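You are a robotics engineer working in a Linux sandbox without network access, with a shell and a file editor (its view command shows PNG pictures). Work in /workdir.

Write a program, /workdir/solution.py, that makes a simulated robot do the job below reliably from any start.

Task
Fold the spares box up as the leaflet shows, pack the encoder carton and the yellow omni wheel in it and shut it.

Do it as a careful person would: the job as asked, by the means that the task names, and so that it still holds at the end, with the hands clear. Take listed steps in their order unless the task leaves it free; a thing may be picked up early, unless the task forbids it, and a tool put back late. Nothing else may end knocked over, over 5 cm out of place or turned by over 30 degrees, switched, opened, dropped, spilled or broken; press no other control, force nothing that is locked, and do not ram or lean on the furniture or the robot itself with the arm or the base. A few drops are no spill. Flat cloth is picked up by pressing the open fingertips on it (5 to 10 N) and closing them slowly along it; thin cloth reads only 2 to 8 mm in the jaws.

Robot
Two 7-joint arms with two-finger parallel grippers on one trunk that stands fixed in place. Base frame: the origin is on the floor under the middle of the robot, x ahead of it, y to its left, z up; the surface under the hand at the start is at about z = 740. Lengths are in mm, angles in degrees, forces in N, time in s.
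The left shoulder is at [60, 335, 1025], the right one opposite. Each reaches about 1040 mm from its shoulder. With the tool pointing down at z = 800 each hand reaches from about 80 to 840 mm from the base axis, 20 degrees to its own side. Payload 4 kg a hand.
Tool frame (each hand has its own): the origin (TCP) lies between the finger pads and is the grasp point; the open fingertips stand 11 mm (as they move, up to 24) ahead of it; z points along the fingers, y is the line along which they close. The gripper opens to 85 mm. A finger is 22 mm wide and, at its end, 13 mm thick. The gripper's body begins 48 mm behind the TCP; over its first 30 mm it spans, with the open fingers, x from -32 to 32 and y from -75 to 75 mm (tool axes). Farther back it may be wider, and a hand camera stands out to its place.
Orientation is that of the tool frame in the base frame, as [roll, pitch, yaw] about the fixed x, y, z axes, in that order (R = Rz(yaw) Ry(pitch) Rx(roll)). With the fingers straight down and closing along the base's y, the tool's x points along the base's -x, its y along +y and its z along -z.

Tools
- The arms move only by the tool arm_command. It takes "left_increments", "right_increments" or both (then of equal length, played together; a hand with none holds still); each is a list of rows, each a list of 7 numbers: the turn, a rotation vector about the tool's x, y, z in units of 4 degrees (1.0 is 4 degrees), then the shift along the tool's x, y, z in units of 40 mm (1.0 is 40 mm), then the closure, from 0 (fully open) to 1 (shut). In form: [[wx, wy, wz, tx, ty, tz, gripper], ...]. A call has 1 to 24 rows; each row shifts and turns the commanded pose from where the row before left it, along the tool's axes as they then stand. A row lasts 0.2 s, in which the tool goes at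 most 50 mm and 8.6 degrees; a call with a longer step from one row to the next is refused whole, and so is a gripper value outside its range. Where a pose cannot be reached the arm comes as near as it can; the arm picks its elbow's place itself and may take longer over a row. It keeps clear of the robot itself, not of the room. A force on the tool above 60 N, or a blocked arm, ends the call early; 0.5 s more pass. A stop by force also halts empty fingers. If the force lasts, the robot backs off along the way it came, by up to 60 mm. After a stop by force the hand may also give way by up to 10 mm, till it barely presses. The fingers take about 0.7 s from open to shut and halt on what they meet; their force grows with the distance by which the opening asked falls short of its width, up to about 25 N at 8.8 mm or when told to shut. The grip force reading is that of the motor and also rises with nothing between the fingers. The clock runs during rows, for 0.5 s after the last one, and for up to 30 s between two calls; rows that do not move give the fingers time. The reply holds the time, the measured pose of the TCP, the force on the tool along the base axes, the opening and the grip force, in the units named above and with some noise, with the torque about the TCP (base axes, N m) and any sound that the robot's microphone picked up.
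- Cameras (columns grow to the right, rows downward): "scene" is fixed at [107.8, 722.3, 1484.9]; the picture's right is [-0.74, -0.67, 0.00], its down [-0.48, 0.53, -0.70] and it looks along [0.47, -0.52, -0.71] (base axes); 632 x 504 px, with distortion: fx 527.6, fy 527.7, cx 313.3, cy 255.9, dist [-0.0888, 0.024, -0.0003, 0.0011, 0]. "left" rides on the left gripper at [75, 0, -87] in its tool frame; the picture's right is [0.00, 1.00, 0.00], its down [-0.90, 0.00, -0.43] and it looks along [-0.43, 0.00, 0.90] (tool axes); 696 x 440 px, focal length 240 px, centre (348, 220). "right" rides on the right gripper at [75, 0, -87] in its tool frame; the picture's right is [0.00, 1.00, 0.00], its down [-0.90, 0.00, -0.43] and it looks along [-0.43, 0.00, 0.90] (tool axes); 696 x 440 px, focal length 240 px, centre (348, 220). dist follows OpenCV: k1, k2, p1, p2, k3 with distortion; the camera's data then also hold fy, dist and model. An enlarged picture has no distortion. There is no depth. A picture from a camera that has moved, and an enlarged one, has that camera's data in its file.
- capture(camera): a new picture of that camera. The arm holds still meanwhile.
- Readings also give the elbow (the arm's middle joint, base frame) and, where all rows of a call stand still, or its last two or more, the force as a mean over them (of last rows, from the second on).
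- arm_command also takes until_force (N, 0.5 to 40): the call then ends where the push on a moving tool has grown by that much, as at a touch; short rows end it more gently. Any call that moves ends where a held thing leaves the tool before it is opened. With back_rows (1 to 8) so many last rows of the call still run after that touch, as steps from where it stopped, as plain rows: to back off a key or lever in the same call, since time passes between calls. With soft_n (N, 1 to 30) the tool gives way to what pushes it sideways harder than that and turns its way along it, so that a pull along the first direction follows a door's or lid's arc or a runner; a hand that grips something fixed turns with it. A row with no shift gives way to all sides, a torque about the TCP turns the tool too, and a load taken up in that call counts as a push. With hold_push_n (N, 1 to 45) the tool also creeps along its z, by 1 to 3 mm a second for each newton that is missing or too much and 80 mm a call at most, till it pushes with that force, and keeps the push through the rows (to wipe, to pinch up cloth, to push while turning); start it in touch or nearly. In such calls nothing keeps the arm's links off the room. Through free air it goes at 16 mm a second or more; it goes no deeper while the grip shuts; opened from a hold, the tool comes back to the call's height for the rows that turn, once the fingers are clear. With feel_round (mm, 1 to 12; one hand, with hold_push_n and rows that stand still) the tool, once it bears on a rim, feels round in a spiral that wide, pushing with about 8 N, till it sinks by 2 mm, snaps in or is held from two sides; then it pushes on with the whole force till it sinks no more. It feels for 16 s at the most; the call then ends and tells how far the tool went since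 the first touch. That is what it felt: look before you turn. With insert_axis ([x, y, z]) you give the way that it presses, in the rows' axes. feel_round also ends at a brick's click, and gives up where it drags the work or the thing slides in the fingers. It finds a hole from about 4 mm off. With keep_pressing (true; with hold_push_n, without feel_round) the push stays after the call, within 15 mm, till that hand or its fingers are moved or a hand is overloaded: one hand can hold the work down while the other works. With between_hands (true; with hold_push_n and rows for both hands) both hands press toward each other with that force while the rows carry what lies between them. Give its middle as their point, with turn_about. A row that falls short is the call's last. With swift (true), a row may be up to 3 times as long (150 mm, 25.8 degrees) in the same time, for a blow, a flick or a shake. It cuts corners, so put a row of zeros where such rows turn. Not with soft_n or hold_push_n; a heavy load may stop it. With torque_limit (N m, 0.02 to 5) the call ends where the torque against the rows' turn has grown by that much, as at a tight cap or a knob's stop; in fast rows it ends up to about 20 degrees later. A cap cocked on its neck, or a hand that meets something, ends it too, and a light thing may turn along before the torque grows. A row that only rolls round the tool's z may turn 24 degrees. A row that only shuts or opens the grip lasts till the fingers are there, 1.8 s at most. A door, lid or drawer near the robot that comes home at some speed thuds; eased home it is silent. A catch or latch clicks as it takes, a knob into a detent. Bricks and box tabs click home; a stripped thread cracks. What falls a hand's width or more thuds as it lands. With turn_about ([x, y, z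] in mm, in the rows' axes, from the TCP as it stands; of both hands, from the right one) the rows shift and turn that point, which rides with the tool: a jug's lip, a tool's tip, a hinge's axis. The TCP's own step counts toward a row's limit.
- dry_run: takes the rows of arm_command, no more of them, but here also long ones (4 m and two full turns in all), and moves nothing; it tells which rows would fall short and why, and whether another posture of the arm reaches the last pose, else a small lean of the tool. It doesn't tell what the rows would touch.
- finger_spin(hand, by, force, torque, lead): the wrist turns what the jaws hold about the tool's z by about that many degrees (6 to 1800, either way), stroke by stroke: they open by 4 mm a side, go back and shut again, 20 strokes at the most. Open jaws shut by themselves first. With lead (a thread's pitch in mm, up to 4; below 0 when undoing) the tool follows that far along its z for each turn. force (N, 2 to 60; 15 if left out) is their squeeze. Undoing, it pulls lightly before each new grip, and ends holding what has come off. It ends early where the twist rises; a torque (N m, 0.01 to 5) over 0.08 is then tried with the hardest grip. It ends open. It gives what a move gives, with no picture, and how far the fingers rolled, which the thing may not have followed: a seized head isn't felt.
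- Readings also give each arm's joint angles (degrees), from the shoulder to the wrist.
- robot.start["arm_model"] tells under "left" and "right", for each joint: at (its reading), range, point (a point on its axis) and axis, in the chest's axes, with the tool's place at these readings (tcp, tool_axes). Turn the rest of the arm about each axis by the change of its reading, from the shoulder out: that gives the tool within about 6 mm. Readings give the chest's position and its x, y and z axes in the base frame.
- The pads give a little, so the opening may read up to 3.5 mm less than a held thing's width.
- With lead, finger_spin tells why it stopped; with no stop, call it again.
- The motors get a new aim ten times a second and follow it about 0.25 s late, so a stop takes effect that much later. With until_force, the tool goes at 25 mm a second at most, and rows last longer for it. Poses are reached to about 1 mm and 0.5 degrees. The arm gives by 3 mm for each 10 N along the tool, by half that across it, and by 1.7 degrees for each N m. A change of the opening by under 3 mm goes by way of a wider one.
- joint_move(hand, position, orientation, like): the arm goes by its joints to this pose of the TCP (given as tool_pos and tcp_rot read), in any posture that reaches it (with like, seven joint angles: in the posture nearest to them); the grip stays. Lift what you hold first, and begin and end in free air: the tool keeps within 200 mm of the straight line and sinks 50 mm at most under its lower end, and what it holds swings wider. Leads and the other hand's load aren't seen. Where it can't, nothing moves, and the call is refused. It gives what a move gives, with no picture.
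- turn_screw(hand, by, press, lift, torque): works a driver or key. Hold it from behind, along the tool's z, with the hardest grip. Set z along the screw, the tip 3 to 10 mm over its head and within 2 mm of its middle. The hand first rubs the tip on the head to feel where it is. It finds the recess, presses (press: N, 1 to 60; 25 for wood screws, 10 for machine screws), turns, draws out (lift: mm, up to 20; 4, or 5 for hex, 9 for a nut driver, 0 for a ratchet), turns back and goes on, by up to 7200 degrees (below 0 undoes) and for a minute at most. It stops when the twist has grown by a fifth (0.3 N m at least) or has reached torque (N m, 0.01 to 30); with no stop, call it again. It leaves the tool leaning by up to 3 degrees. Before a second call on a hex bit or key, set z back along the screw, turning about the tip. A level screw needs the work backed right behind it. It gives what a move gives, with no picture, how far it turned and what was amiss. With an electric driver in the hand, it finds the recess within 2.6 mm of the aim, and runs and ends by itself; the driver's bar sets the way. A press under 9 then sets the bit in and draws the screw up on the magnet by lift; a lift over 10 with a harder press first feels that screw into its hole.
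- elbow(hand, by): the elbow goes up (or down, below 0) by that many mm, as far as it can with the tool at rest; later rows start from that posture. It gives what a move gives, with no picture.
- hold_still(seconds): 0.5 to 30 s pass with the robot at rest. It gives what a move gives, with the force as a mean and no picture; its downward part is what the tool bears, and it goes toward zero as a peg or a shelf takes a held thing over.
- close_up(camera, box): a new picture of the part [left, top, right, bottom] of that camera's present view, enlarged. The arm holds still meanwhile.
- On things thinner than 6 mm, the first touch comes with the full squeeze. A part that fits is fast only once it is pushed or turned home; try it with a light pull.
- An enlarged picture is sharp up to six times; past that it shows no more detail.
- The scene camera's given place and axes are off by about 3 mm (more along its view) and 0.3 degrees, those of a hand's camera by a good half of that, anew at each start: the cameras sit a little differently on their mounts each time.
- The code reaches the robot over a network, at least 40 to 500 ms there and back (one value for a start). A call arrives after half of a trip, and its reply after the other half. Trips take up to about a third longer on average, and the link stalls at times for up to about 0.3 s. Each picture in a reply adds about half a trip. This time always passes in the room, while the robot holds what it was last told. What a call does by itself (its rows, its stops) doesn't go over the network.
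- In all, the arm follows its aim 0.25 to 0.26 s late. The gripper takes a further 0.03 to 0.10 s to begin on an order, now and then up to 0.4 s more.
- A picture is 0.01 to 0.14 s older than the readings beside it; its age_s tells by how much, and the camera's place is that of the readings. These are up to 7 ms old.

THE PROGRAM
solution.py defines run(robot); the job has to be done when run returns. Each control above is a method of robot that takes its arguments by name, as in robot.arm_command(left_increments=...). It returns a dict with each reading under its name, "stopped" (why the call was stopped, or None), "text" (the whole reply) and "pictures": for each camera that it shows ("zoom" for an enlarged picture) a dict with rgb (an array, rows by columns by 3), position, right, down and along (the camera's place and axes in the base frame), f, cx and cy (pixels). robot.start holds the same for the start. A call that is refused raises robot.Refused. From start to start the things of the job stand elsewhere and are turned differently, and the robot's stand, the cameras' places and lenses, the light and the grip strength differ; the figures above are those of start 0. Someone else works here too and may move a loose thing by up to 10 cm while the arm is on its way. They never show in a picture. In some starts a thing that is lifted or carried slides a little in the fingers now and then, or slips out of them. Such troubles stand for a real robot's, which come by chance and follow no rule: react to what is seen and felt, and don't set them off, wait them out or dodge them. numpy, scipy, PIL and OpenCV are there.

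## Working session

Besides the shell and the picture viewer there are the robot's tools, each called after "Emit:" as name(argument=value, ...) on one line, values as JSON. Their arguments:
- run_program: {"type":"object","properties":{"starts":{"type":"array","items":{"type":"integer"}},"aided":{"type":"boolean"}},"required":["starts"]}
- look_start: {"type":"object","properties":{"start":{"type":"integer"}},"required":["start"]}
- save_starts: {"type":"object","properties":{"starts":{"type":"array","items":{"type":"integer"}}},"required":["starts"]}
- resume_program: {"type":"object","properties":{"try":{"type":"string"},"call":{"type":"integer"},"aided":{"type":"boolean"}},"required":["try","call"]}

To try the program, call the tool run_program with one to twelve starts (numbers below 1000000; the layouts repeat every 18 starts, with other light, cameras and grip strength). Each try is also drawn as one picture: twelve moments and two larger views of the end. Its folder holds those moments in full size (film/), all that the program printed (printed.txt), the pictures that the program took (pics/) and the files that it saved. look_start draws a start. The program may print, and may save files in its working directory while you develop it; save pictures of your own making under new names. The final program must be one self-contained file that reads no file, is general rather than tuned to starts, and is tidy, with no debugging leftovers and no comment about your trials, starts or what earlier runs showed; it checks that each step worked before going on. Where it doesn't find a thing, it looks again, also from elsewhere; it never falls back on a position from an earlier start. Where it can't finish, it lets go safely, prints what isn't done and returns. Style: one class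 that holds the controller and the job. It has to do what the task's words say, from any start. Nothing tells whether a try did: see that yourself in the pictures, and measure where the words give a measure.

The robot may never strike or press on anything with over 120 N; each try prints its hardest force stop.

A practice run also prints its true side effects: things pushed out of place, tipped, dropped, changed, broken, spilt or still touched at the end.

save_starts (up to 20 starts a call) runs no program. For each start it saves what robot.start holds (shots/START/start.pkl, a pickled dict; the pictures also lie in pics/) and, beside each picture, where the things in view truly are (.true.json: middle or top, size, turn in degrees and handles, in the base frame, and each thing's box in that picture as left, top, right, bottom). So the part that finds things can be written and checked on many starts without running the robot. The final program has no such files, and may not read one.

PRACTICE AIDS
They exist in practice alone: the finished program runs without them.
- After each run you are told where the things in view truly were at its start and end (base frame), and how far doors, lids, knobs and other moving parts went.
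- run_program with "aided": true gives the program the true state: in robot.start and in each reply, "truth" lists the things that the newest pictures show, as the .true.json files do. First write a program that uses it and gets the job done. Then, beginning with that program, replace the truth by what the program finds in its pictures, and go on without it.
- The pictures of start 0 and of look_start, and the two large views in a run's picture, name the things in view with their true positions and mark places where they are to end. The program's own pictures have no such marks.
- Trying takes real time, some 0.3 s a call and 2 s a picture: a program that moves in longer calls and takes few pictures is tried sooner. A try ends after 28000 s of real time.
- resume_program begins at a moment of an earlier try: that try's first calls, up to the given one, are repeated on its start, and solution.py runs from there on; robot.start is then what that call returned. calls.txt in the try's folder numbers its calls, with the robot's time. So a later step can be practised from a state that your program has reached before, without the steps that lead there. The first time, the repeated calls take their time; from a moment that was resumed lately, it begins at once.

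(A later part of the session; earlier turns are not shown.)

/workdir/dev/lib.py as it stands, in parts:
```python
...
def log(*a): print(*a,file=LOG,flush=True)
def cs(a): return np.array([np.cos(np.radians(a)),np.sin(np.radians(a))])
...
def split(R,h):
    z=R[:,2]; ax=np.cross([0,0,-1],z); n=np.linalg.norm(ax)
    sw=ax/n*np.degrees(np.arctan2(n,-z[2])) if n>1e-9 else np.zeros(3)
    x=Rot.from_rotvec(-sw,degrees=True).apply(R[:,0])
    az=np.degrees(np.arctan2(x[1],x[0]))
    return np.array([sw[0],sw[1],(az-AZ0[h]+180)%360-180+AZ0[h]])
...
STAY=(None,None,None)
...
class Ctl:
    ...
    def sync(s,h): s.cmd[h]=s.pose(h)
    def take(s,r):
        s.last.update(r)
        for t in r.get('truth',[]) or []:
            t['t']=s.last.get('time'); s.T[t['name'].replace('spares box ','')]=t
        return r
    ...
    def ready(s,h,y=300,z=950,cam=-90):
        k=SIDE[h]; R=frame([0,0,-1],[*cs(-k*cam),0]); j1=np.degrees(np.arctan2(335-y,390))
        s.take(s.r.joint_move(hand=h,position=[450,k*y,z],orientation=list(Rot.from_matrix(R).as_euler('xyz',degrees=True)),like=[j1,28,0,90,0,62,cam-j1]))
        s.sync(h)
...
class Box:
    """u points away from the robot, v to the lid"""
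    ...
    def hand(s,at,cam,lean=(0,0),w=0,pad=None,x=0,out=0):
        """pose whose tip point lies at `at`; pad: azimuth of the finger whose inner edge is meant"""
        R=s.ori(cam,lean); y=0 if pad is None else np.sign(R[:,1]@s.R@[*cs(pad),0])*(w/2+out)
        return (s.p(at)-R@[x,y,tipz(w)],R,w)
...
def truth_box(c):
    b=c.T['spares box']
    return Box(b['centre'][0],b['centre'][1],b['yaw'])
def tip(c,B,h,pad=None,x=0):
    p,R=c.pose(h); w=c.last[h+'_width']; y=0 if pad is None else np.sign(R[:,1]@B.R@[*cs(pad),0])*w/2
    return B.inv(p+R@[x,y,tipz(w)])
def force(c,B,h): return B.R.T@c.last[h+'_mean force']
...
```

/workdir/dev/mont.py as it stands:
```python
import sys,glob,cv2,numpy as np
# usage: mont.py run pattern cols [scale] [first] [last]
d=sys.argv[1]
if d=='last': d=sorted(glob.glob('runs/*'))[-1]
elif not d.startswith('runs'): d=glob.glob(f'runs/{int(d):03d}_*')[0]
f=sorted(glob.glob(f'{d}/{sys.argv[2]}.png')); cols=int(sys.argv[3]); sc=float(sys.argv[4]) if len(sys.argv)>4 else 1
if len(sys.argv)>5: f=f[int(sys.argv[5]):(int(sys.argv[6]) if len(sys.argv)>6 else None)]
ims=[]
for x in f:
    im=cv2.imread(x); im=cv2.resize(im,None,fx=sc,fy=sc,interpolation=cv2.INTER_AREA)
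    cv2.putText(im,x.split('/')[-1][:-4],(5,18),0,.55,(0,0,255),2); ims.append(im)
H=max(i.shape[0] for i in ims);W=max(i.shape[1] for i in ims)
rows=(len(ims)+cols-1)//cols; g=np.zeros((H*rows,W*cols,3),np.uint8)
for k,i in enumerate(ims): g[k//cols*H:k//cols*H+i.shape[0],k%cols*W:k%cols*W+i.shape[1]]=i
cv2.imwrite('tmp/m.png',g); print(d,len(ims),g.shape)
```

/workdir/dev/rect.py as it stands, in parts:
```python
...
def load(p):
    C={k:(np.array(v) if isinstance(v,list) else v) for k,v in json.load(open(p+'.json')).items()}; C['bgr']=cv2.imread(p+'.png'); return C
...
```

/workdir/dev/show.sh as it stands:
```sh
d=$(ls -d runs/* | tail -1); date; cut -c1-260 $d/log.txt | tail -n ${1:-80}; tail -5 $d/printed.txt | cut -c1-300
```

View /workdir/tmp/m.png

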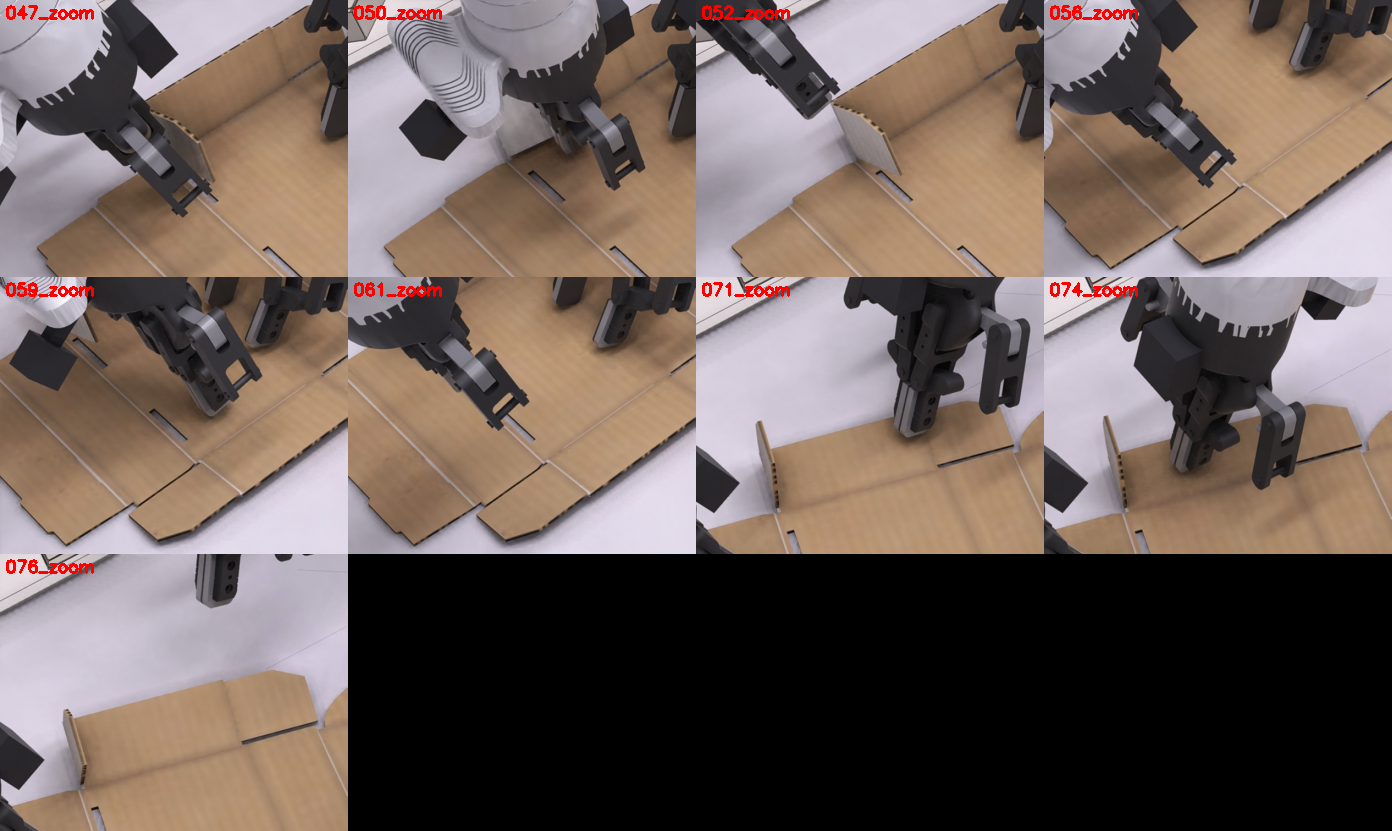

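```bash
cd /workdir; cat > dev/steps.py <<'E'
class Job:
    def __init__(s,robot):
        s.c=Ctl(robot)
        if 'spares box' not in s.c.T or s.c.scene is None: s.c.scene=s.c.take(robot.capture(camera='scene'))['pictures']['scene']
        s.B=truth_box(s.c); s.F,s.L=s.B.F,s.B.L
    def go(s,h,way,**k):
        r=s.c.go({h:way},**k)
        if r['stopped'] and 'left the tool' in r['stopped']: r=s.c.go({h:way[-3:]},**k)
        return r
    def look(s,at=(0,0,20),half=90,upd=True):
        look(s.c,s.B,at,half)
        if upd: s.B=truth_box(s.c)
    def state(s,h,tag='',pad=None): log(tag,force(s.c,s.B,h),tip(s.c,s.B,h,pad),s.c.last[h+'_width'])
    def rise(s,h,z=130):
        p,R=s.c.cmd[h]; s.go(h,[(np.array([p[0],p[1],740+z]),R,None)]); s.c.sync(h)
    def hold(s,h,u,v,w=44,lean=28,push=30):
        k=1 if h==s.L else -1
        H=lambda z:s.B.hand((u,v,z),90*k,(0,k*lean),w,x=11)
        s.go(h,[H(90),H(10)])
        z=3-push/2.4
        for i in range(4):
            s.go(h,[H(z)]*3,step=8); f=force(s.c,s.B,h)[2]
            if f>push-4: break
            z-=(push-f)/2.2
        s.state(h,'hold')
    def catch(s,h,H,az,length,cam,over=15):
        """lifts the panel whose hinge is at H and that points along azimuth az to 45 degrees"""
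        d=cs(az); H=np.array(H,float)
        def P(x,z,w=85,lean=4.5): return s.B.hand((*(H+d*x),z),cam,d*lean,w,az)
        def arc(th,o): return P((length-o)*cs(th)[0],(length-o*.5)*cs(th)[1])
        for attempt in range(3):
            s.go(h,[P(length+9,90),P(length+9,6)])
            s.go(h,[P(length+x,-3.5) for x in (9,7,2,-3,-8,-over+2,-over,-over,-over)]); s.state(h,'  push',az)
            s.go(h,[arc(t,over) for t in (2,6,11,17,17,17)]); s.state(h,'  17',az)
            s.go(h,[arc(t,over) for t in (24,32,40,40,40)]); s.state(h,'  40',az)
            if force(s.c,s.B,h)[:2]@d>2: return P
            log('  slipped'); s.look((*H,20)); s.go(h,[P(length+9,60)])
        raise RuntimeError('catch')
    def side(s,su,top=143,wait=15):
        h=s.F; az=90-90*su
        P=s.catch(h,(su*81.5,-15),az,47,-90)
        def arc(th,d,w=85,lean=4.5): return P((47-d)*cs(th)[0],(47-d*.5)*cs(th)[1],w,lean)
        def A(a,r=37,w=30): return P(-2.5+r*cs(a)[0],1.5+r*cs(a)[1],w,10)
        s.go(h,[arc(48,12),P(24,34,70),P(18,35,55,6),P(10,36,40,8),A(90),STAY,STAY])
        s.state(h,'side90',az)
        s.go(h,[A(a) for a in np.linspace(100,top+3,5)]+[STAY]*wait,step=10); s.state(h,'top',az)
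        s.look((su*70,0,20),upd=False)
        s.go(h,[A(a) for a in (130,110,90,70)]+[P(20,70,30,10)],step=15)
        s.look((su*70,0,20))
    def ear(s,su,sv,top=152,r=42,wait=8):
        h=s.L if sv>0 else s.F
        def A(a,back=0,z=None):
            c_,s_=cs(a); m=np.array([su*c_,sv*s_]); d=np.array([-su*s_,sv*c_])
            q=np.array([su*83,sv*53.3])+d*r+m*(1.5+11+back)
            return s.B.hand((*q,7+9*s_**2 if z is None else z),90*sv,m*15+[0,sv*5],0)
        s.go(h,[A(0,35,z=80),A(0,35)])
        s.go(h,[A(a) for a in range(0,91,18)]+[A(a) for a in np.linspace(108,top,4)]+[STAY]*wait,step=20); s.state(h,'eartop'); s.look((su*60,sv*50,20),upd=False)
        s.go(h,[A(a) for a in (125,100,75,60)]+[A(60,z=80)],step=25)
        s.look((su*60,sv*50,20))
    def front(s):
        h=s.F
        P=s.catch(h,(0,-56.5),-90,100,0)
        s.look((0,-90,40),upd=False)
        def A(a,r,w): return P(r*cs(a)[0],r*cs(a)[1],w,10)
        s.go(h,[A(48,86,70),A(58,84,50),A(70,82,30),A(80,80,30),A(90,80,30),STAY,STAY],step=15); s.state(h,'front90',-90)
        s.look((0,-70,40),upd=False)
        s.go(h,[A(75,82,30),A(60,84,30),A(45,88,30),A(35,95,30),A(35,125,30),P(110,110,30,10)],step=20)
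        s.look((0,-70,40))
    def roll(s):
        h=s.F
        def P(y,z,w=56,lean=8): return s.B.hand((0,y,z),0,(0,-lean),w,90)
        s.go(h,[P(-165,110),P(-165,45)])
        s.go(h,[P(-135,52),P(-110,66),P(-85,75),P(-65,78),STAY,STAY],step=15); s.state(h,'T90',90); s.look((0,-60,40),upd=False)
        s.go(h,[P(-50,73),P(-38,63),STAY,STAY],step=10); s.state(h,'T140',90); s.look((0,-60,40),upd=False)
        s.go(h,[P(-30,55),P(-27,47),STAY,STAY],step=10); s.state(h,'T180',90); s.look((0,-60,40),upd=False)
        s.go(h,[P(-27,35,56,4),P(-29,25,50,0),STAY,STAY],step=8); s.state(h,'T225',90); s.look((0,-50,30),upd=False)
        s.go(h,[P(-33,17,40,0),P(-38,14,30,0),STAY,STAY],step=8); s.state(h,'T250',90); s.look((0,-50,30),upd=False)
        s.go(h,[P(-53+w/2,14,w,0) for w in (24,18,12,6,2)]+[STAY]*3,step=8); s.state(h,'T270',90); s.look((0,-50,30),upd=False)
        s.go(h,[P(-53+w/2,14,w,0) for w in (14,30,30)]+[P(-38,80,30,0)],step=20); s.look((0,-50,30))
E
cat > dev/e6.py <<'E'
def run(robot):
    j=Job(robot); c=j.c
    c.ready('left'); c.ready('right')
    j.hold(j.L,0,48,w=60)
    j.side(-1)
    j.side(1)
    j.ear(1,-1); j.ear(-1,-1)
    j.rise(j.F,100); j.rise(j.L,100)
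    j.hold(j.F,0,-100,push=15)
    j.ear(1,1); j.ear(-1,1)
    j.rise(j.F,100); j.rise(j.L,100)
    j.hold(j.L,0,48,w=0)
    j.front()
    j.roll()
E
cat dev/lib.py dev/steps.py dev/e6.py > solution.py
```

```text
(no output)
```

Emit:
run_program(starts=[15], aided=true)

```text
start 15: the program crashed; ended at 101 s after 45 calls; force stops 0; side effects: pk box front is still touched; picture: runs/018_start15/film.png
truly, at the start (base frame, mm): spares box middle [464.0, -99.0, 741.0], turned 180.0 degrees; encoder carton middle [416.0, 211.0, 749.0], turned 123.0 degrees; spares box inside top [464.0, -101.0, 743.0], turned 180.0 degrees; yellow omni wheel middle [292.0, -497.0, 748.0], turned 161.0 degrees; spares box left front ear middle [569.0, -17.0, 741.0], turned to -0.0 degrees (shut 90.0, open 0.0); spares box inner wall middle [464.0, 34.0, 741.0], turned to 0.0 degrees (shut 90.0, open 0.0); spares box wall top middle [464.0, 8.0, 741.0], turned to -0.0 degrees (shut 90.0, open 0.0); spares box front wall middle [464.0, -19.0, 741.0], turned to -0.0 degrees (shut 90.0, open 0.0); spares box left side middle [569.0, -99.0, 741.0], turned to -0.0 degrees (shut 90.0, open 0.0); leaflet middle [787.0, -97.0, 873.0], turned -88.0 degrees; spares box right front ear middle [359.0, -17.0, 741.0], turned to -0.0 degrees (shut 90.0, open 0.0); spares box left back ear middle [569.0, -179.0, 741.0], turned to 0.0 degrees (shut 90.0, open 0.0); spares box right side middle [359.0, -99.0, 741.0], turned to -0.0 degrees (shut 90.0, open 0.0); spares box back wall middle [464.0, -179.0, 741.0], turned to -0.0 degrees (shut 90.0, open 0.0); orange ball middle [456.0, -405.0, 765.0], turned 106.0 degrees; spares box right back ear middle [359.0,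 -179.0, 741.0], turned to 0.0 degrees (shut 90.0, open 0.0)
truly, at the end (base frame, mm): spares box middle [429.0, -102.0, 741.0], turned -178.0 degrees; encoder carton middle [416.0, 211.0, 749.0], turned 123.0 degrees; spares box inside top [429.0, -104.0, 743.0], turned -178.0 degrees; yellow omni wheel middle [292.0, -497.0, 748.0], turned 161.0 degrees; spares box wall top middle [424.0, 5.0, 741.0], turned to 0.9 degrees (shut 90.0, open 0.0); spares box front wall middle [425.0, -22.0, 741.0], turned to -0.1 degrees (shut 90.0, open 0.0); spares box inner wall middle [423.0, 31.0, 742.0], turned to 0.9 degrees (shut 90.0, open 0.0); spares box right front ear middle [366.0, -49.0, 773.0], turned to 85.0 degrees (shut 90.0, open 0.0); spares box right back ear middle [344.0, -186.0, 764.0], turned to 1.3 degrees (shut 90.0, open 0.0); spares box left front ear middle [530.0, -15.0, 746.0], turned to -0.2 degrees (shut 90.0, open 0.0); spares box right lid wing middle [342.0, -264.0, 742.0], turned to 0.0 degrees (shut 90.0, open 0.0); spares box right side middle [340.0, -106.0, 764.0], turned to 72.8 degrees (shut 90.0, open 0.0); spares box left side middle [533.0, -98.0, 746.0], turned to 12.1 degrees (shut 90.0, open 0.0); spares box back wall middle [432.0, -182.0, 742.0], turned to 0.0 degrees (shut 90.0, open 0.0); spares box lid middle [435.0, -257.0, 742.0], turned to -0.0 degrees (shut 90.0, open 0.0); spares box lid flap middle [438.0, -328.0, 741.0], turned to 0.0 degrees (shut 90.0, open 0.0)
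truly, parts that move: spares box left front ear turns from 90 (shut) to 0 (open) degrees: -0 at the start, -0.8 to -0 on the way, -0.2 at the end; spares box inner wall turns from 90 (shut) to 0 (open) degrees: 0 at the start, 0 to 1 on the way, 0.9 at the end; spares box wall top turns from 90 (shut) to 0 (open) degrees: -0 at the start, -0 to 0.9 on the way, 0.9 at the end; spares box front wall turns from 90 (shut) to 0 (open) degrees: -0 at the start, -0.1 to 0.8 on the way, -0.1 at the end; spares box left side turns from 90 (shut) to 0 (open) degrees: -0 at the start, -0 to 37.6 on the way, 12.1 at the end; spares box right front ear turns from 90 (shut) to 0 (open) degrees: -0 at the start, -3.4 to 154.6 on the way, 85 at the end; spares box left back ear turns from 90 (shut) to 0 (open) degrees: 0 at the start, -0.8 to 0.2 on the way, -0.7 at the end; spares box right side turns from 90 (shut) to 0 (open) degrees: -0 at the start, -0 to 136.1 on the way, 72.8 at the end
Traceback (most recent call last):
  File "solution.py", line 196, in run
    j.ear(1,1); j.ear(-1,1)
                ~~~~~^^^^^^
  File "solution.py", line 163, in ear
    s.go(h,[A(0,35,z=80),A(0,35)])
    ~~~~^^^^^^^^^^^^^^^^^^^^^^^^^^
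  File "solution.py", line 114, in go
    r=s.c.go({h:way},**k)
  File "solution.py", line 62, in go
    if 'out of reach' in r['text']: raise Short()
                                    ^^^^^^^^^^^^^
<run_path>.Short
```

```bash
cd /workdir; sh dev/show.sh; python3 dev/mont.py last 'pics/*zoom' 4 0.55 12
```

```text
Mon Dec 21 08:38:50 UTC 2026
hold [-2.6  1.3 29.4] [ 1.1 37.7  6.8] 63.4
  push [-13.3  -1.4   8.8] [-125.7  -14.8   -0. ] 85.3
  17 [-9.4 -0.1 -0.6] [-121.9  -15.6   10. ] 85.3
  40 [-8.8 -0.8  1.4] [-115.3  -15.8   24.5] 85.3
side90 [-6.4 -3.9 16.2] [-84.7 -14.8  46. ] 31.3
top [-2.7 -0.2  4.8] [-52.5 -14.6  24. ] 31.0
    >> 38.6 RBE=-3 RFE=-3 RS=136 [469.0, -100.0, 741.0] 179.0 0
    >> 41.2 RBE=2 RFE=-1 RS=114 [469.0, -100.0, 741.0] 179.0 0
  push [13.6 -0.   1. ] [123.6 -17.5   0.3] 85.7
  17 [12.4 -0.1  0.7] [120.5 -17.8  14.3] 85.7
  40 [ 9.1 -1.6  3.5] [112.3 -17.8  28.6] 85.7
side90 [-0.2  0.1  0.6] [ 76.6 -15.   37. ] 29.4
top [-0.1 -0.1 -0. ] [ 45.1 -15.3  21.3] 29.4
    >> 57.4 LS=16 RBE=2 RFE=-1 RS=116 [464.0, -99.0, 741.0] -179.0 0
    >> 60.0 LS=16 RBE=2 RFE=-1 RS=116 [464.0, -99.0, 741.0] -179.0 0
eartop [ 0.2  0.2 -0.1] [ 49.7 -22.    7.9] 0.1
    >> 66.8 FW=1 LFE=-1 LS=12 RBE=1 RFE=-1? RS=77 [445.0, -104.0, 741.0] -170.0 0
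    >> 70.1 FW=1 LFE=-1 LS=12 RBE=1 RFE=-1? RS=77 [446.0, -103.0, 741.0] -170.0 0
eartop [ 0.3 -0.   0.2] [-53.6 -22.4   7.5] 0.1
    >> 77.5 BW=1 IW=1 LFE=-1? LS=12 RBE=1 RFE=155 RS=73 [447.0, -102.0, 741.0] -170.0 0
    >> 80.0 BW=1 IW=1 LFE=-1? LS=12 RBE=1 RFE=85 RS=73 [447.0, -102.0, 741.0] -170.0 0
   !! 82.6 ['stopped in row 3 (right hand): the held thing left the tool; the commanded pose is now the measured one']
hold [-0.9 -1.7 14.5] [  1.5 -89.1   6.7] 44.6
eartop [ 0.1 -0.1 -0.2] [51.8 21.9  9.3] 0.0
    >> 95.7 IW=1 LBE=-1 LS=12 RBE=1 RFE=85 RS=73 WT=1 [429.0, -102.0, 741.0] -178.0 0
    >> 98.2 IW=1 LBE=-1 LS=12 RBE=1 RFE=85 RS=73 WT=1 [429.0, -102.0, 741.0] -178.0 0
   !! 100.9 ['right hand out of reach, approached as far as the arm can: row 6 (row 6: joint 4 at its end (1 is at the shoulder); short by 20.0 mm and 3.0 degrees)']
    r=s.c.go({h:way},**k)
  File "solution.py", line 62, in go
    if 'out of reach' in r['text']: raise Short()
                                    ^^^^^^^^^^^^^
<run_path>.ShortTraceback (most recent call last):
  File "/workdir/dev/mont.py", line 12, in <module>
    H=max(i.shape[0] for i in ims);W=max(i.shape[1] for i in ims)
ValueError: max() iterable argument is empty
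```

View /workdir/tmp/m.png

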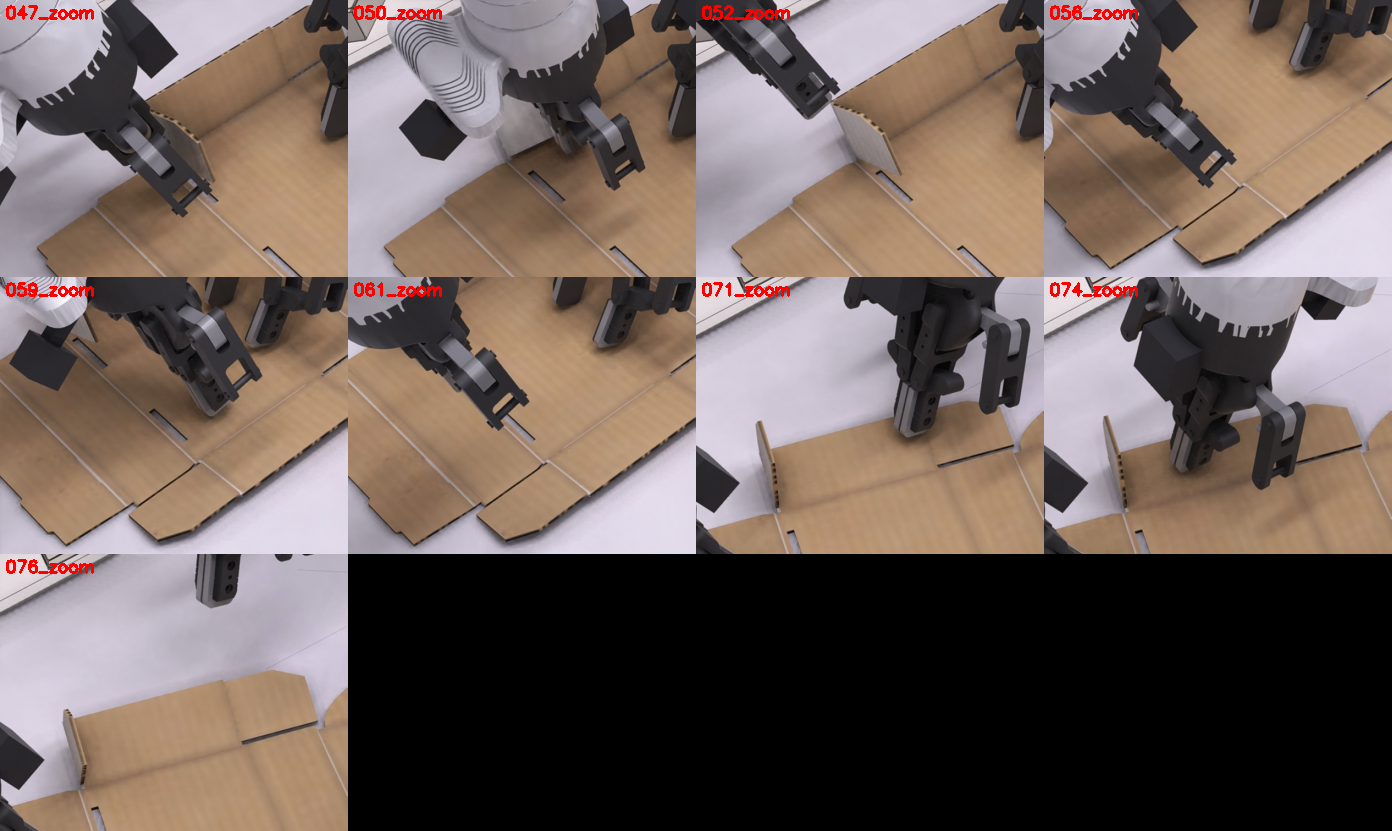

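```bash
cd /workdir; python3 dev/mont.py last 'pics/*zoom' 3 0.7 0 6
```

```text
runs/018_start15 6 (706, 1326, 3)
```

View /workdir/tmp/m.png

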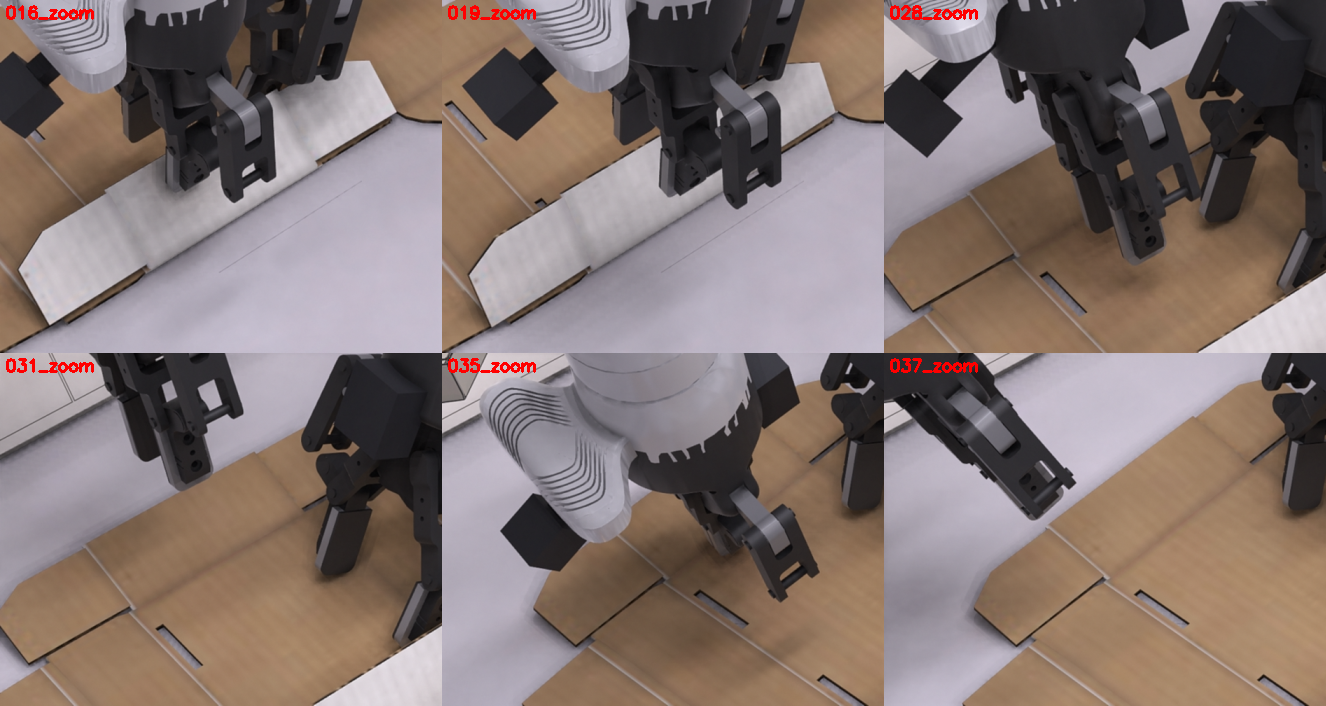

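```bash
cd /workdir; cat > tmp/lay.py <<'E'
import json,glob,numpy as np,cv2
def cs(a): return np.array([np.cos(np.radians(a)),np.sin(np.radians(a))])
half=[(0,-156.5),(76,-156.5),(82.5,-103.5),(84.5,-113.5),(116.5,-113.5),(126.5,-93),(128.5,-53),(128.5,53),(126.5,87),(116.5,107),(83,111),(101,125),(116,152),(116,184),(77.5,198.5),(72,206.5),(60,245),(0,245)]
out=np.array(half+[(-x,y) for x,y in half[::-1]])
tiles=[]
for s in range(18):
    T={}
    for f in glob.glob(f'shots/{s}/pics/*.true.json'):
        for t in json.load(open(f))['things']: T[t['name']]=t
    im=np.full((300,460,3),255,np.uint8); k=1/3.2
    P=lambda p:np.array([230-p[...,1]*k,300-p[...,0]*k]).T.astype(np.int32)
    for x in range(0,1000,100): cv2.line(im,(0,int(300-x*k)),(460,int(300-x*k)),(230,230,230))
    for y in range(-700,800,100): cv2.line(im,(int(230-y*k),0),(int(230-y*k),300),(230,230,230) if y else (150,150,150))
    line=f'{s:2d}'
    for n,t in T.items():
        if n.startswith('spares box ') : continue
        c=np.array(t['centre'][:2]); R=np.array([cs(t['yaw']),cs(t['yaw']+90)])
        q=out if n=='spares box' else np.array([[1,1],[1,-1],[-1,-1],[-1,1]])*np.array(t['size'][:2])/2
        if n=='orange ball': q=q*72/43
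        cv2.polylines(im,[P(c+q@R)],True,{'spares box':(0,100,200),'leaflet':(0,0,0),'encoder carton':(0,160,0),'orange ball':(0,0,255)}.get(n,(200,100,0)),1)
        line+=f" | {n.split()[-1]} {c[0]:.0f},{c[1]:.0f},{t['yaw']:.0f}"
    print(line); cv2.putText(im,str(s),(5,290),0,.7,(0,0,0),2); tiles.append(im)
tiles+=[tiles[0]*0]*2
cv2.imwrite('tmp/m.png',np.vstack([np.hstack(tiles[i:i+4]) for i in range(0,20,4)]))
E
python3 tmp/lay.py; python3 -c "
import pickle,pprint
s=pickle.load(open('shots/15/start.pkl','rb')); pprint.pprint(s['arm_model'],width=200,compact=True); print(s.keys())"
```

```text
 0 | box 445,248,-153 | carton 499,479,-24 | wheel 499,-100,-42 | ball 488,-210,71
 1 | box 527,-140,-26 | carton 428,237,74 | wheel 349,-251,79 | ball 499,-358,69 | dish 499,-358,-114
 2 | box 420,-173,-67 | carton 452,152,-175 | wheel 580,-318,140 | ball 602,-442,96 | dish 602,-442,-87
 3 | box 471,153,-179 | carton 464,374,-167 | wheel 336,-240,156 | leaflet 714,240,-85
 4 | box 522,66,-26 | carton 387,325,167 | wheel 442,-159,131
 5 | box 460,-23,-35 | carton 457,270,-50 | wheel 368,-185,44 | ball 498,-363,57 | dish 498,-363,-126
 6 | box 569,183,179 | carton 426,342,148 | wheel 492,-217,-143 | ball 749,-220,113 | dish 749,-220,-70
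 7 | box 655,59,56 | carton 481,332,-78 | wheel 442,-59,-113 | ball 631,-234,126
 8 | box 518,-120,-106 | carton 397,139,-121 | wheel 491,-352,-141
 9 | box 458,42,43 | carton 577,261,116 | wheel 354,-183,53 | ball 548,-386,115 | dish 548,-386,-68
10 | box 478,19,-165 | carton 619,439,108 | wheel 452,-339,-55 | ball 630,-300,102 | dish 630,-300,-81
11 | box 634,-141,171 | carton 490,129,128 | wheel 428,-453,-144 | ball 565,-462,126 | dish 565,-462,-57
12 | box 390,-86,-3 | carton 376,287,90 | wheel 382,-317,135 | ball 497,-328,92 | dish 497,-328,-91
13 | box 492,23,-33 | carton 304,183,-110 | wheel 310,-202,-61 | ball 539,-219,56 | dish 539,-219,-127
14 | box 403,-97,48 | carton 552,135,69 | wheel 342,-320,-135 | leaflet 800,31,-86 | ball 669,-292,64 | dish 669,-292,-119
15 | box 464,-99,180 | carton 416,211,123 | wheel 292,-497,161 | leaflet 787,-97,-88 | ball 456,-405,106
16 | box 482,30,9 | carton 577,352,-125 | wheel 664,-135,-31 | ball 670,-280,106 | dish 670,-280,-77
17 | box 351,-15,-28 | carton 327,329,38 | wheel 371,-308,-48 | ball 609,-373,87 | dish 609,-373,-96 | leaflet 767,4,-90
{'left': {'at': [22.8, 36.27, -16.66, 51.13, 9.79, 93.7, 144.25],
          'axis': [[0.0, 0.0, -1.0], [0.3876, 0.9218, 0.0], [0.5454, -0.2293, 0.8062], [0.5844, 0.7936, -0.1696], [0.8101, -0.5827, 0.0647], [0.5839, 0.8118, 0.0], [0.0001, 0.0, -1.0]],
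          'point': [[60.0, 330.0, -128.4], [62.1, 335.0, 0.0], [179.3, 292.6, 169.6], [290.3, 239.3, 340.3], [455.4, 112.8, 354.9], [541.1, 50.9, 361.7], [541.1, 50.7, 194.3]],
          'range': [[-175.0, 175.0], [-126.0, 126.0], [-175.0, 175.0], [2.0, 145.0], [-175.0, 175.0], [-117.0, 117.0], [-175.0, 175.0]],
          'slides': [False, False, False, False, False, False, False],
          'tcp': [541.1, 50.7, 52.2],
          'tool_axes': [[-1.0, -0.0004, -0.0001], [-0.0004, 1.0, 0.0], [0.0001, 0.0, -1.0]]},
 'right': {'at': [-41.59, 25.43, 26.55, 82.87, -11.49, 74.4, -110.99],
           'axis': [[0.0, 0.0, 1.0], [0.6637, 0.748, 0.0], [-0.3211, 0.285, -0.9031], [0.8957, 0.4011, -0.1919], [-0.3451, 0.8992, 0.2689], [0.9336, 0.3583, -0.0001], [0.0001, 0.0, 1.0]],
           'point': [[60.0, -330.0, -128.4], [56.4, -334.0, 0.0], [119.8, -398.7, 190.0], [193.0, -456.1, 378.8], [270.7, -641.0, 321.5], [307.4, -736.2, 293.0], [307.5, -736.1, 125.6]],
           'range': [[-175.0, 175.0], [-126.0, 126.0], [-175.0, 175.0], [2.0, 145.0], [-175.0, 175.0], [-117.0, 117.0], [-175.0, 175.0]],
           'slides': [False, False, False, False, False, False, False],
           'tcp': [307.5, -736.1, -16.5],
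           'tool_axes': [[-1.0, 0.0, 0.0001], [0.0, 1.0, 0.0], [-0.0001, 0.0, -1.0]]}}
dict_keys(['stopped', 'text', 'time', 'left_tool_pos', 'left_tcp_rot', 'left_wrist_force', 'left_wrist_torque', 'left_width', 'left_grasp_force', 'left_joint angles', 'left_elbow', 'right_tool_pos', 'right_tcp_rot', 'right_wrist_force', 'right_wrist_torque', 'right_width', 'right_grasp_force', 'right_joint angles', 'right_elbow', 'chest position', 'chest axes', 'pictures', 'arm_model'])
```

View /workdir/tmp/m.png

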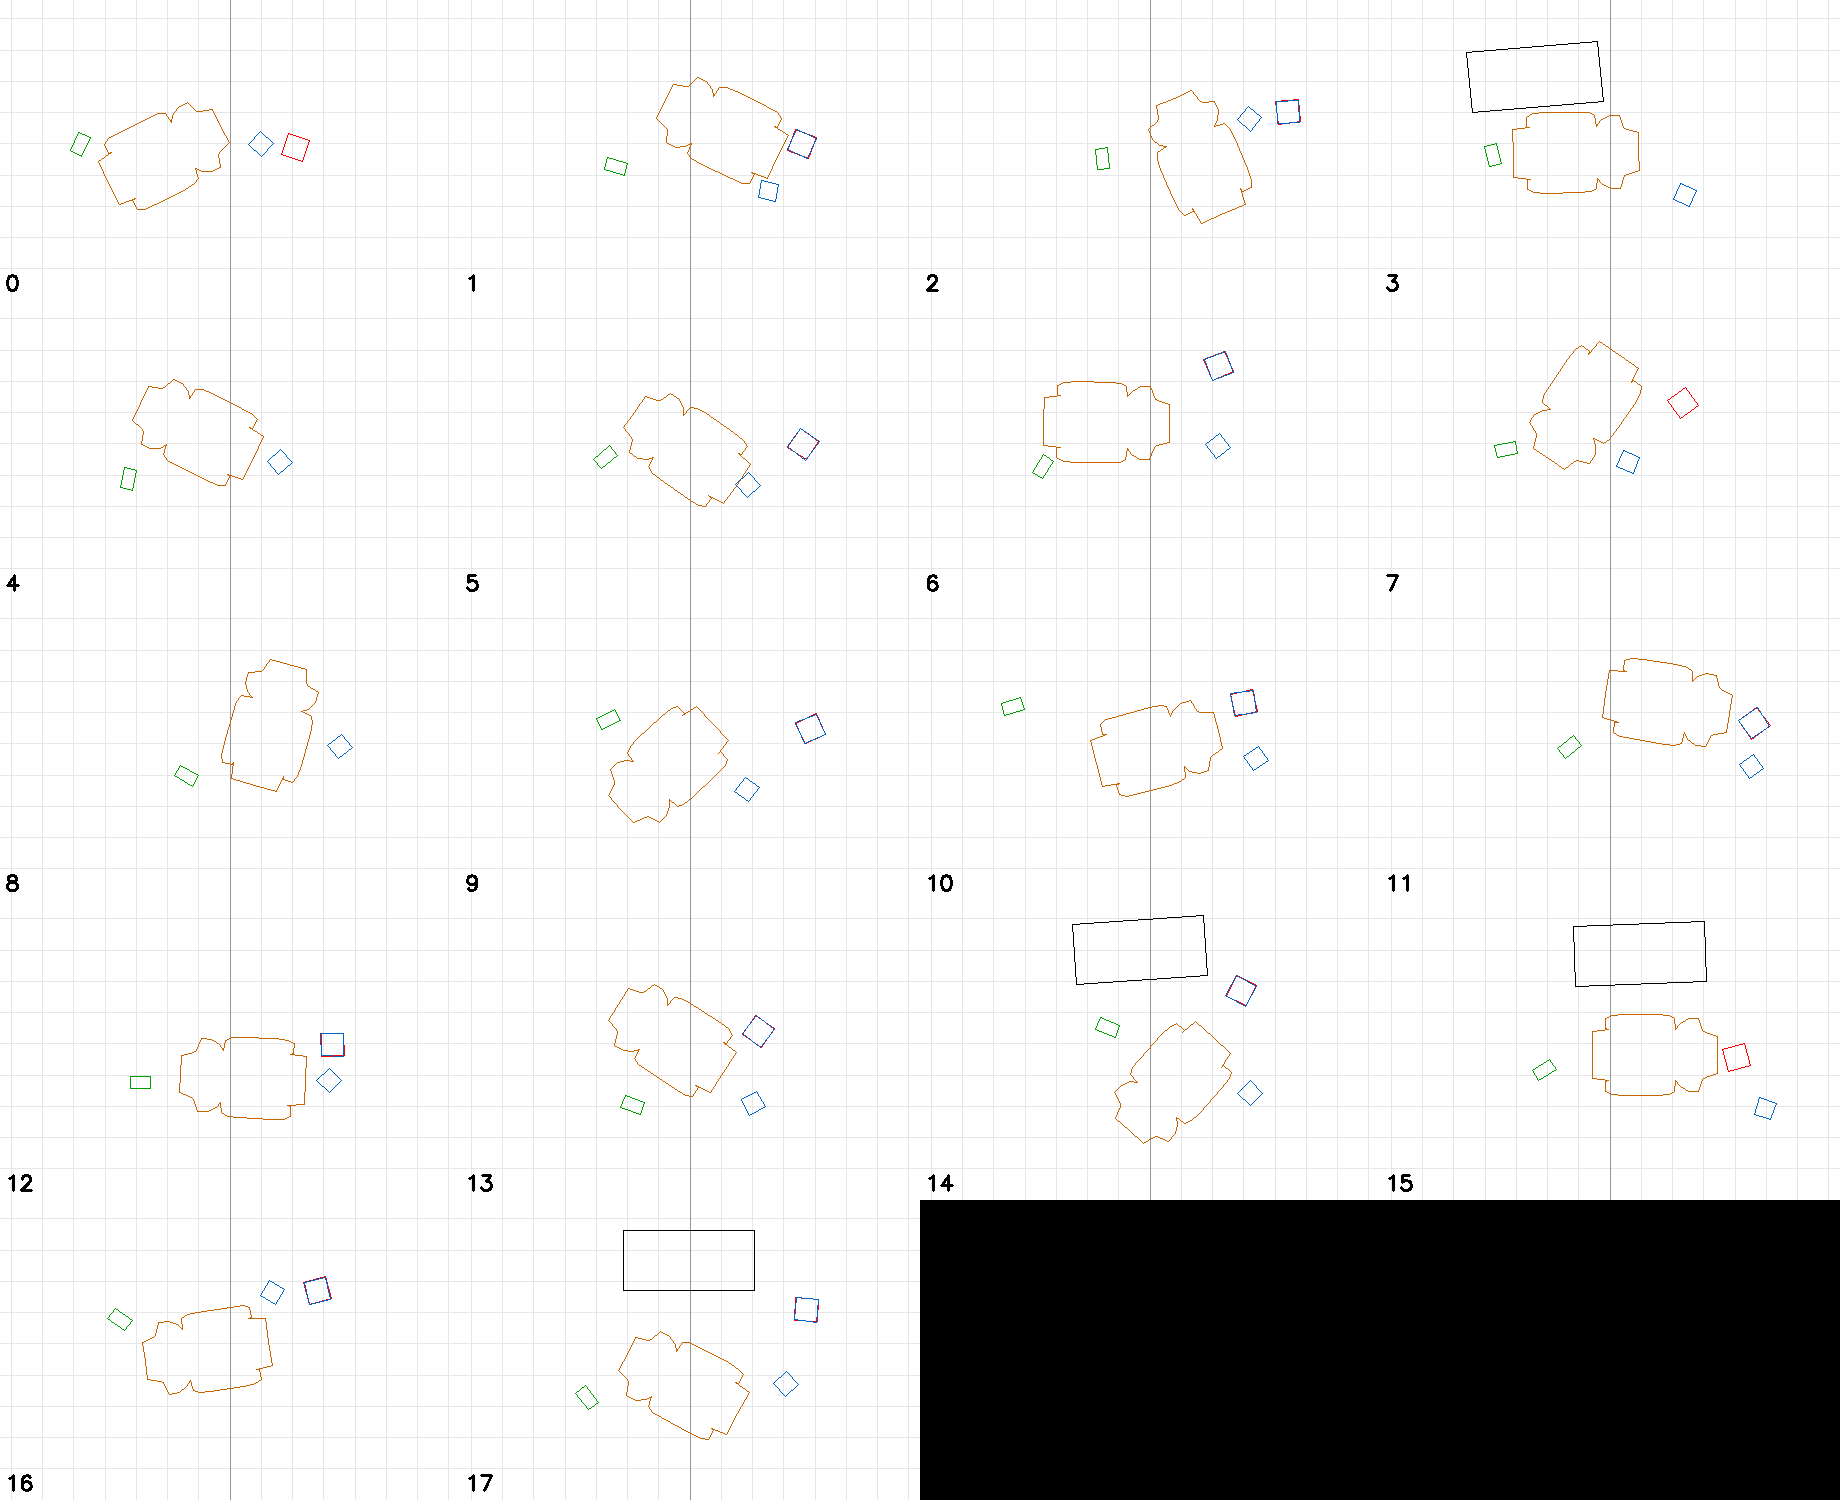

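```bash
cd /workdir; python3 - <<'E'
s=open('dev/steps.py').read()
i=s.index('    def catch('); k=s.index('    def ear(')
s=s[:i]+'''    def drag(s,h,x,y,yaw,push=14):
        k=1 if h==s.L else -1
        B0=s.B; n=int(max(abs((yaw-B0.yaw+180)%360-180)/5,np.hypot(x-B0.o[0],y-B0.o[1])/15,1))+1
        H=lambda B,z:B.hand((0,20,z),90*k,(0,0),85)
        s.go(h,[H(B0,90),H(B0,10)]); z=3-push/2.4
        s.go(h,[H(B0,z)]*3,step=8); s.state(h,'drag')
        Bs=[Box(*(B0.o[:2]+(np.array([x,y])-B0.o[:2])*t),B0.yaw+((yaw-B0.yaw+180)%360-180)*t) for t in np.linspace(0,1,n+1)[1:]]
        s.go(h,[H(B,z) for B in Bs]+[STAY]*2); s.B=Bs[-1]; s.state(h,'dragged')
        s.go(h,[H(s.B,90)]); s.look()
    def catch(s,h,H,az,length,cam,over=15):
        """breaks the crease of the panel whose hinge is at H and that points along azimuth az"""
        d=cs(az); H=np.array(H,float)
        def P(x,z,w=85,lean=4.5): return s.B.hand((*(H+d*x),z),cam,d*lean,w,az)
        def arc(th,o): return P((length-o)*cs(th)[0],(length-o*.5)*cs(th)[1])
        for attempt in range(3):
            s.go(h,[P(length+9,90),P(length+9,6)])
            s.go(h,[P(length+x,-3.5) for x in (9,7,2,-3,-8,-over+2,-over,-over)]+[arc(t,over) for t in (2,6,11,17,24,32,38,38,38)]); s.state(h,'  38',az)
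            if force(s.c,s.B,h)[:2]@d>2: break
            log('  slipped'); s.look((*H,20)); s.go(h,[P(length+9,60)])
        t=tip(s.c,s.B,h,az); x=(t[:2]-H)@d; shift=x-np.sqrt(length**2-(t[2]-1.5)**2)
        log('  shift',shift); s.B.o+=s.B.R@[*(d*shift),0]
        s.go(h,[P(length*cs(34)[0]-4,length*cs(34)[1]),P(length*cs(25)[0]+3,length*cs(25)[1]),P(length+8,12),P(length+8,3,45,12)])
        return P
    def side(s,su,top=143,wait=15):
        h=s.F; az=90-90*su
        P=s.catch(h,(su*81.5,-15),az,47,-90)
        s.look((su*100,0,10),upd=False)
        def A(a,r=37,w=45): return P(1.5*cs(a)[1]-2.5*(a>90)+r*cs(a)[0],1.5+r*cs(a)[1],w,12)
        s.go(h,[P(47,2,45,12),P(41,2,45,12)]+[A(a) for a in (6,14,24,36,36,36)]); s.state(h,'side36',az)
        s.go(h,[A(a) for a in (50,65,80,95)]+[A(a) for a in np.linspace(108,top,4)]+[STAY]*wait,step=12); s.state(h,'top',az)
        s.look((su*70,0,20),upd=False)
        s.go(h,[A(a) for a in (130,110,90,70)]+[P(20,70,45,12)],step=15)
        s.look((su*70,0,20))
'''+s[k:]
i=s.index('    def front('); k=s.index('    def roll(')
s=s[:i]+'''    def front(s):
        h=s.F
        P=s.catch(h,(0,-56.5),-90,100,0)
        s.look((0,-90,40),upd=False)
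        def A(a,r,w=45): return P(r*cs(a)[0],1.5+r*cs(a)[1],w,12)
        s.go(h,[P(100,2,45,12),P(93,2,45,12)]+[A(a,88) for a in (4,10,18,26,36,36,36)],step=15); s.state(h,'front36',-90)
        s.look((0,-90,40),upd=False)
        s.go(h,[A(48,84),A(58,82),A(70,80,30),A(80,78,30),A(90,78,30),STAY,STAY],step=15); s.state(h,'front90',-90)
        s.look((0,-70,40),upd=False)
        s.go(h,[A(75,82,30),A(60,84,30),A(45,88,30),A(35,95,30),A(35,125,30),P(110,110,30,10)],step=20)
        s.look((0,-70,40))
'''+s[k:]
open('dev/steps.py','w').write(s)
E
cat > dev/e6.py <<'E'
def run(robot):
    j=Job(robot); c=j.c
    c.ready('left'); c.ready('right')
    j.drag(j.L,490,10,180)
    j.hold(j.L,10,48)
    j.side(-1)
    j.rise(j.F); j.rise(j.L,60)
    j.hold(j.L,-10,48)
    j.side(1)
    j.ear(1,-1); j.ear(-1,-1)
    j.rise(j.F,100); j.rise(j.L,100)
    j.hold(j.F,0,-100,push=15)
    j.ear(1,1); j.ear(-1,1)
    j.rise(j.F,100); j.rise(j.L,100)
    j.hold(j.L,0,48,w=0)
    j.front()
    j.roll()
E
cat dev/lib.py dev/steps.py dev/e6.py > solution.py
```

```text
(no output)
```

Emit:
run_program(starts=[15], aided=true)

```text
start 15: the program ran to its end; ended at 211 s after 94 calls; force stops 0; side effects: pk box is still touched; pk box inner is still touched; picture: runs/019_start15/film.png
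truly, at the start (base frame, mm): spares box middle [464.0, -99.0, 741.0], turned 180.0 degrees; encoder carton middle [416.0, 211.0, 749.0], turned 123.0 degrees; spares box inside top [464.0, -101.0, 743.0], turned 180.0 degrees; yellow omni wheel middle [292.0, -497.0, 748.0], turned 161.0 degrees; spares box left front ear middle [569.0, -17.0, 741.0], turned to -0.0 degrees (shut 90.0, open 0.0); spares box inner wall middle [464.0, 34.0, 741.0], turned to 0.0 degrees (shut 90.0, open 0.0); spares box wall top middle [464.0, 8.0, 741.0], turned to -0.0 degrees (shut 90.0, open 0.0); spares box front wall middle [464.0, -19.0, 741.0], turned to -0.0 degrees (shut 90.0, open 0.0); spares box left side middle [569.0, -99.0, 741.0], turned to -0.0 degrees (shut 90.0, open 0.0); leaflet middle [787.0, -97.0, 873.0], turned -88.0 degrees; spares box right front ear middle [359.0, -17.0, 741.0], turned to -0.0 degrees (shut 90.0, open 0.0); spares box left back ear middle [569.0, -179.0, 741.0], turned to 0.0 degrees (shut 90.0, open 0.0); spares box right side middle [359.0, -99.0, 741.0], turned to -0.0 degrees (shut 90.0, open 0.0); spares box back wall middle [464.0, -179.0, 741.0], turned to -0.0 degrees (shut 90.0, open 0.0); orange ball middle [456.0, -405.0, 765.0], turned 106.0 degrees; spares box right back ear middle [359.0, -179.0, 741.0], turned to 0.0 degrees (shut 90.0, open 0.0)
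truly, at the end (base frame, mm): spares box middle [493.0, -7.0, 741.0], turned 178.0 degrees; encoder carton middle [416.0, 211.0, 749.0], turned 123.0 degrees; spares box inside top [493.0, -9.0, 743.0], turned 178.0 degrees; yellow omni wheel middle [292.0, -497.0, 748.0], turned 161.0 degrees; spares box inner wall middle [495.0, 34.0, 808.0], turned to 8.0 degrees (shut 90.0, open 0.0); spares box back wall middle [489.0, -87.0, 741.0], turned to 0.0 degrees (shut 90.0, open 0.0); spares box wall top middle [496.0, 54.0, 791.0], turned to 50.0 degrees (shut 90.0, open 0.0); spares box left back ear middle [551.0, -69.0, 770.0], turned to 75.9 degrees (shut 90.0, open 0.0); spares box right back ear middle [430.0, -63.0, 770.0], turned to 78.2 degrees (shut 90.0, open 0.0); spares box front wall middle [495.0, 53.0, 765.0], turned to 82.2 degrees (shut 90.0, open 0.0); spares box left front ear middle [553.0, 44.0, 770.0], turned to 88.7 degrees (shut 90.0, open 0.0); spares box right front ear middle [438.0, 49.0, 770.0], turned to 88.9 degrees (shut 90.0, open 0.0); spares box left side middle [579.0, -11.0, 765.0], turned to 78.6 degrees (shut 90.0, open 0.0); spares box right side middle [407.0, -3.0, 765.0], turned to 78.4 degrees (shut 90.0, open 0.0); spares box lid middle [486.0, -162.0, 742.0], turned to -0.0 degrees (shut 90.0, open 0.0); spares box left lid wing middle [580.0, -169.0, 742.0], turned to 0.0 degrees (shut 90.0, open 0.0)
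truly, parts that move: spares box left front ear turns from 90 (shut) to 0 (open) degrees: -0 at the start, -8.5 to 152.1 on the way, 88.7 at the end; spares box inner wall turns from 90 (shut) to 0 (open) degrees: 0 at the start, -1 to 14.7 on the way, 8 at the end; spares box wall top turns from 90 (shut) to 0 (open) degrees: -0 at the start, -0 to 75.9 on the way, 50 at the end; spares box front wall turns from 90 (shut) to 0 (open) degrees: -0 at the start, -0.1 to 97.8 on the way, 82.2 at the end; spares box left side turns from 90 (shut) to 0 (open) degrees: -0 at the start, -0 to 138.6 on the way, 78.6 at the end; spares box right front ear turns from 90 (shut) to 0 (open) degrees: -0 at the start, -11.7 to 151.6 on the way, 88.9 at the end; spares box left back ear turns from 90 (shut) to 0 (open) degrees: 0 at the start, -8.5 to 151.7 on the way, 75.9 at the end; spares box right side turns from 90 (shut) to 0 (open) degrees: -0 at the start, -0 to 140.1 on the way, 78.4 at the end
```

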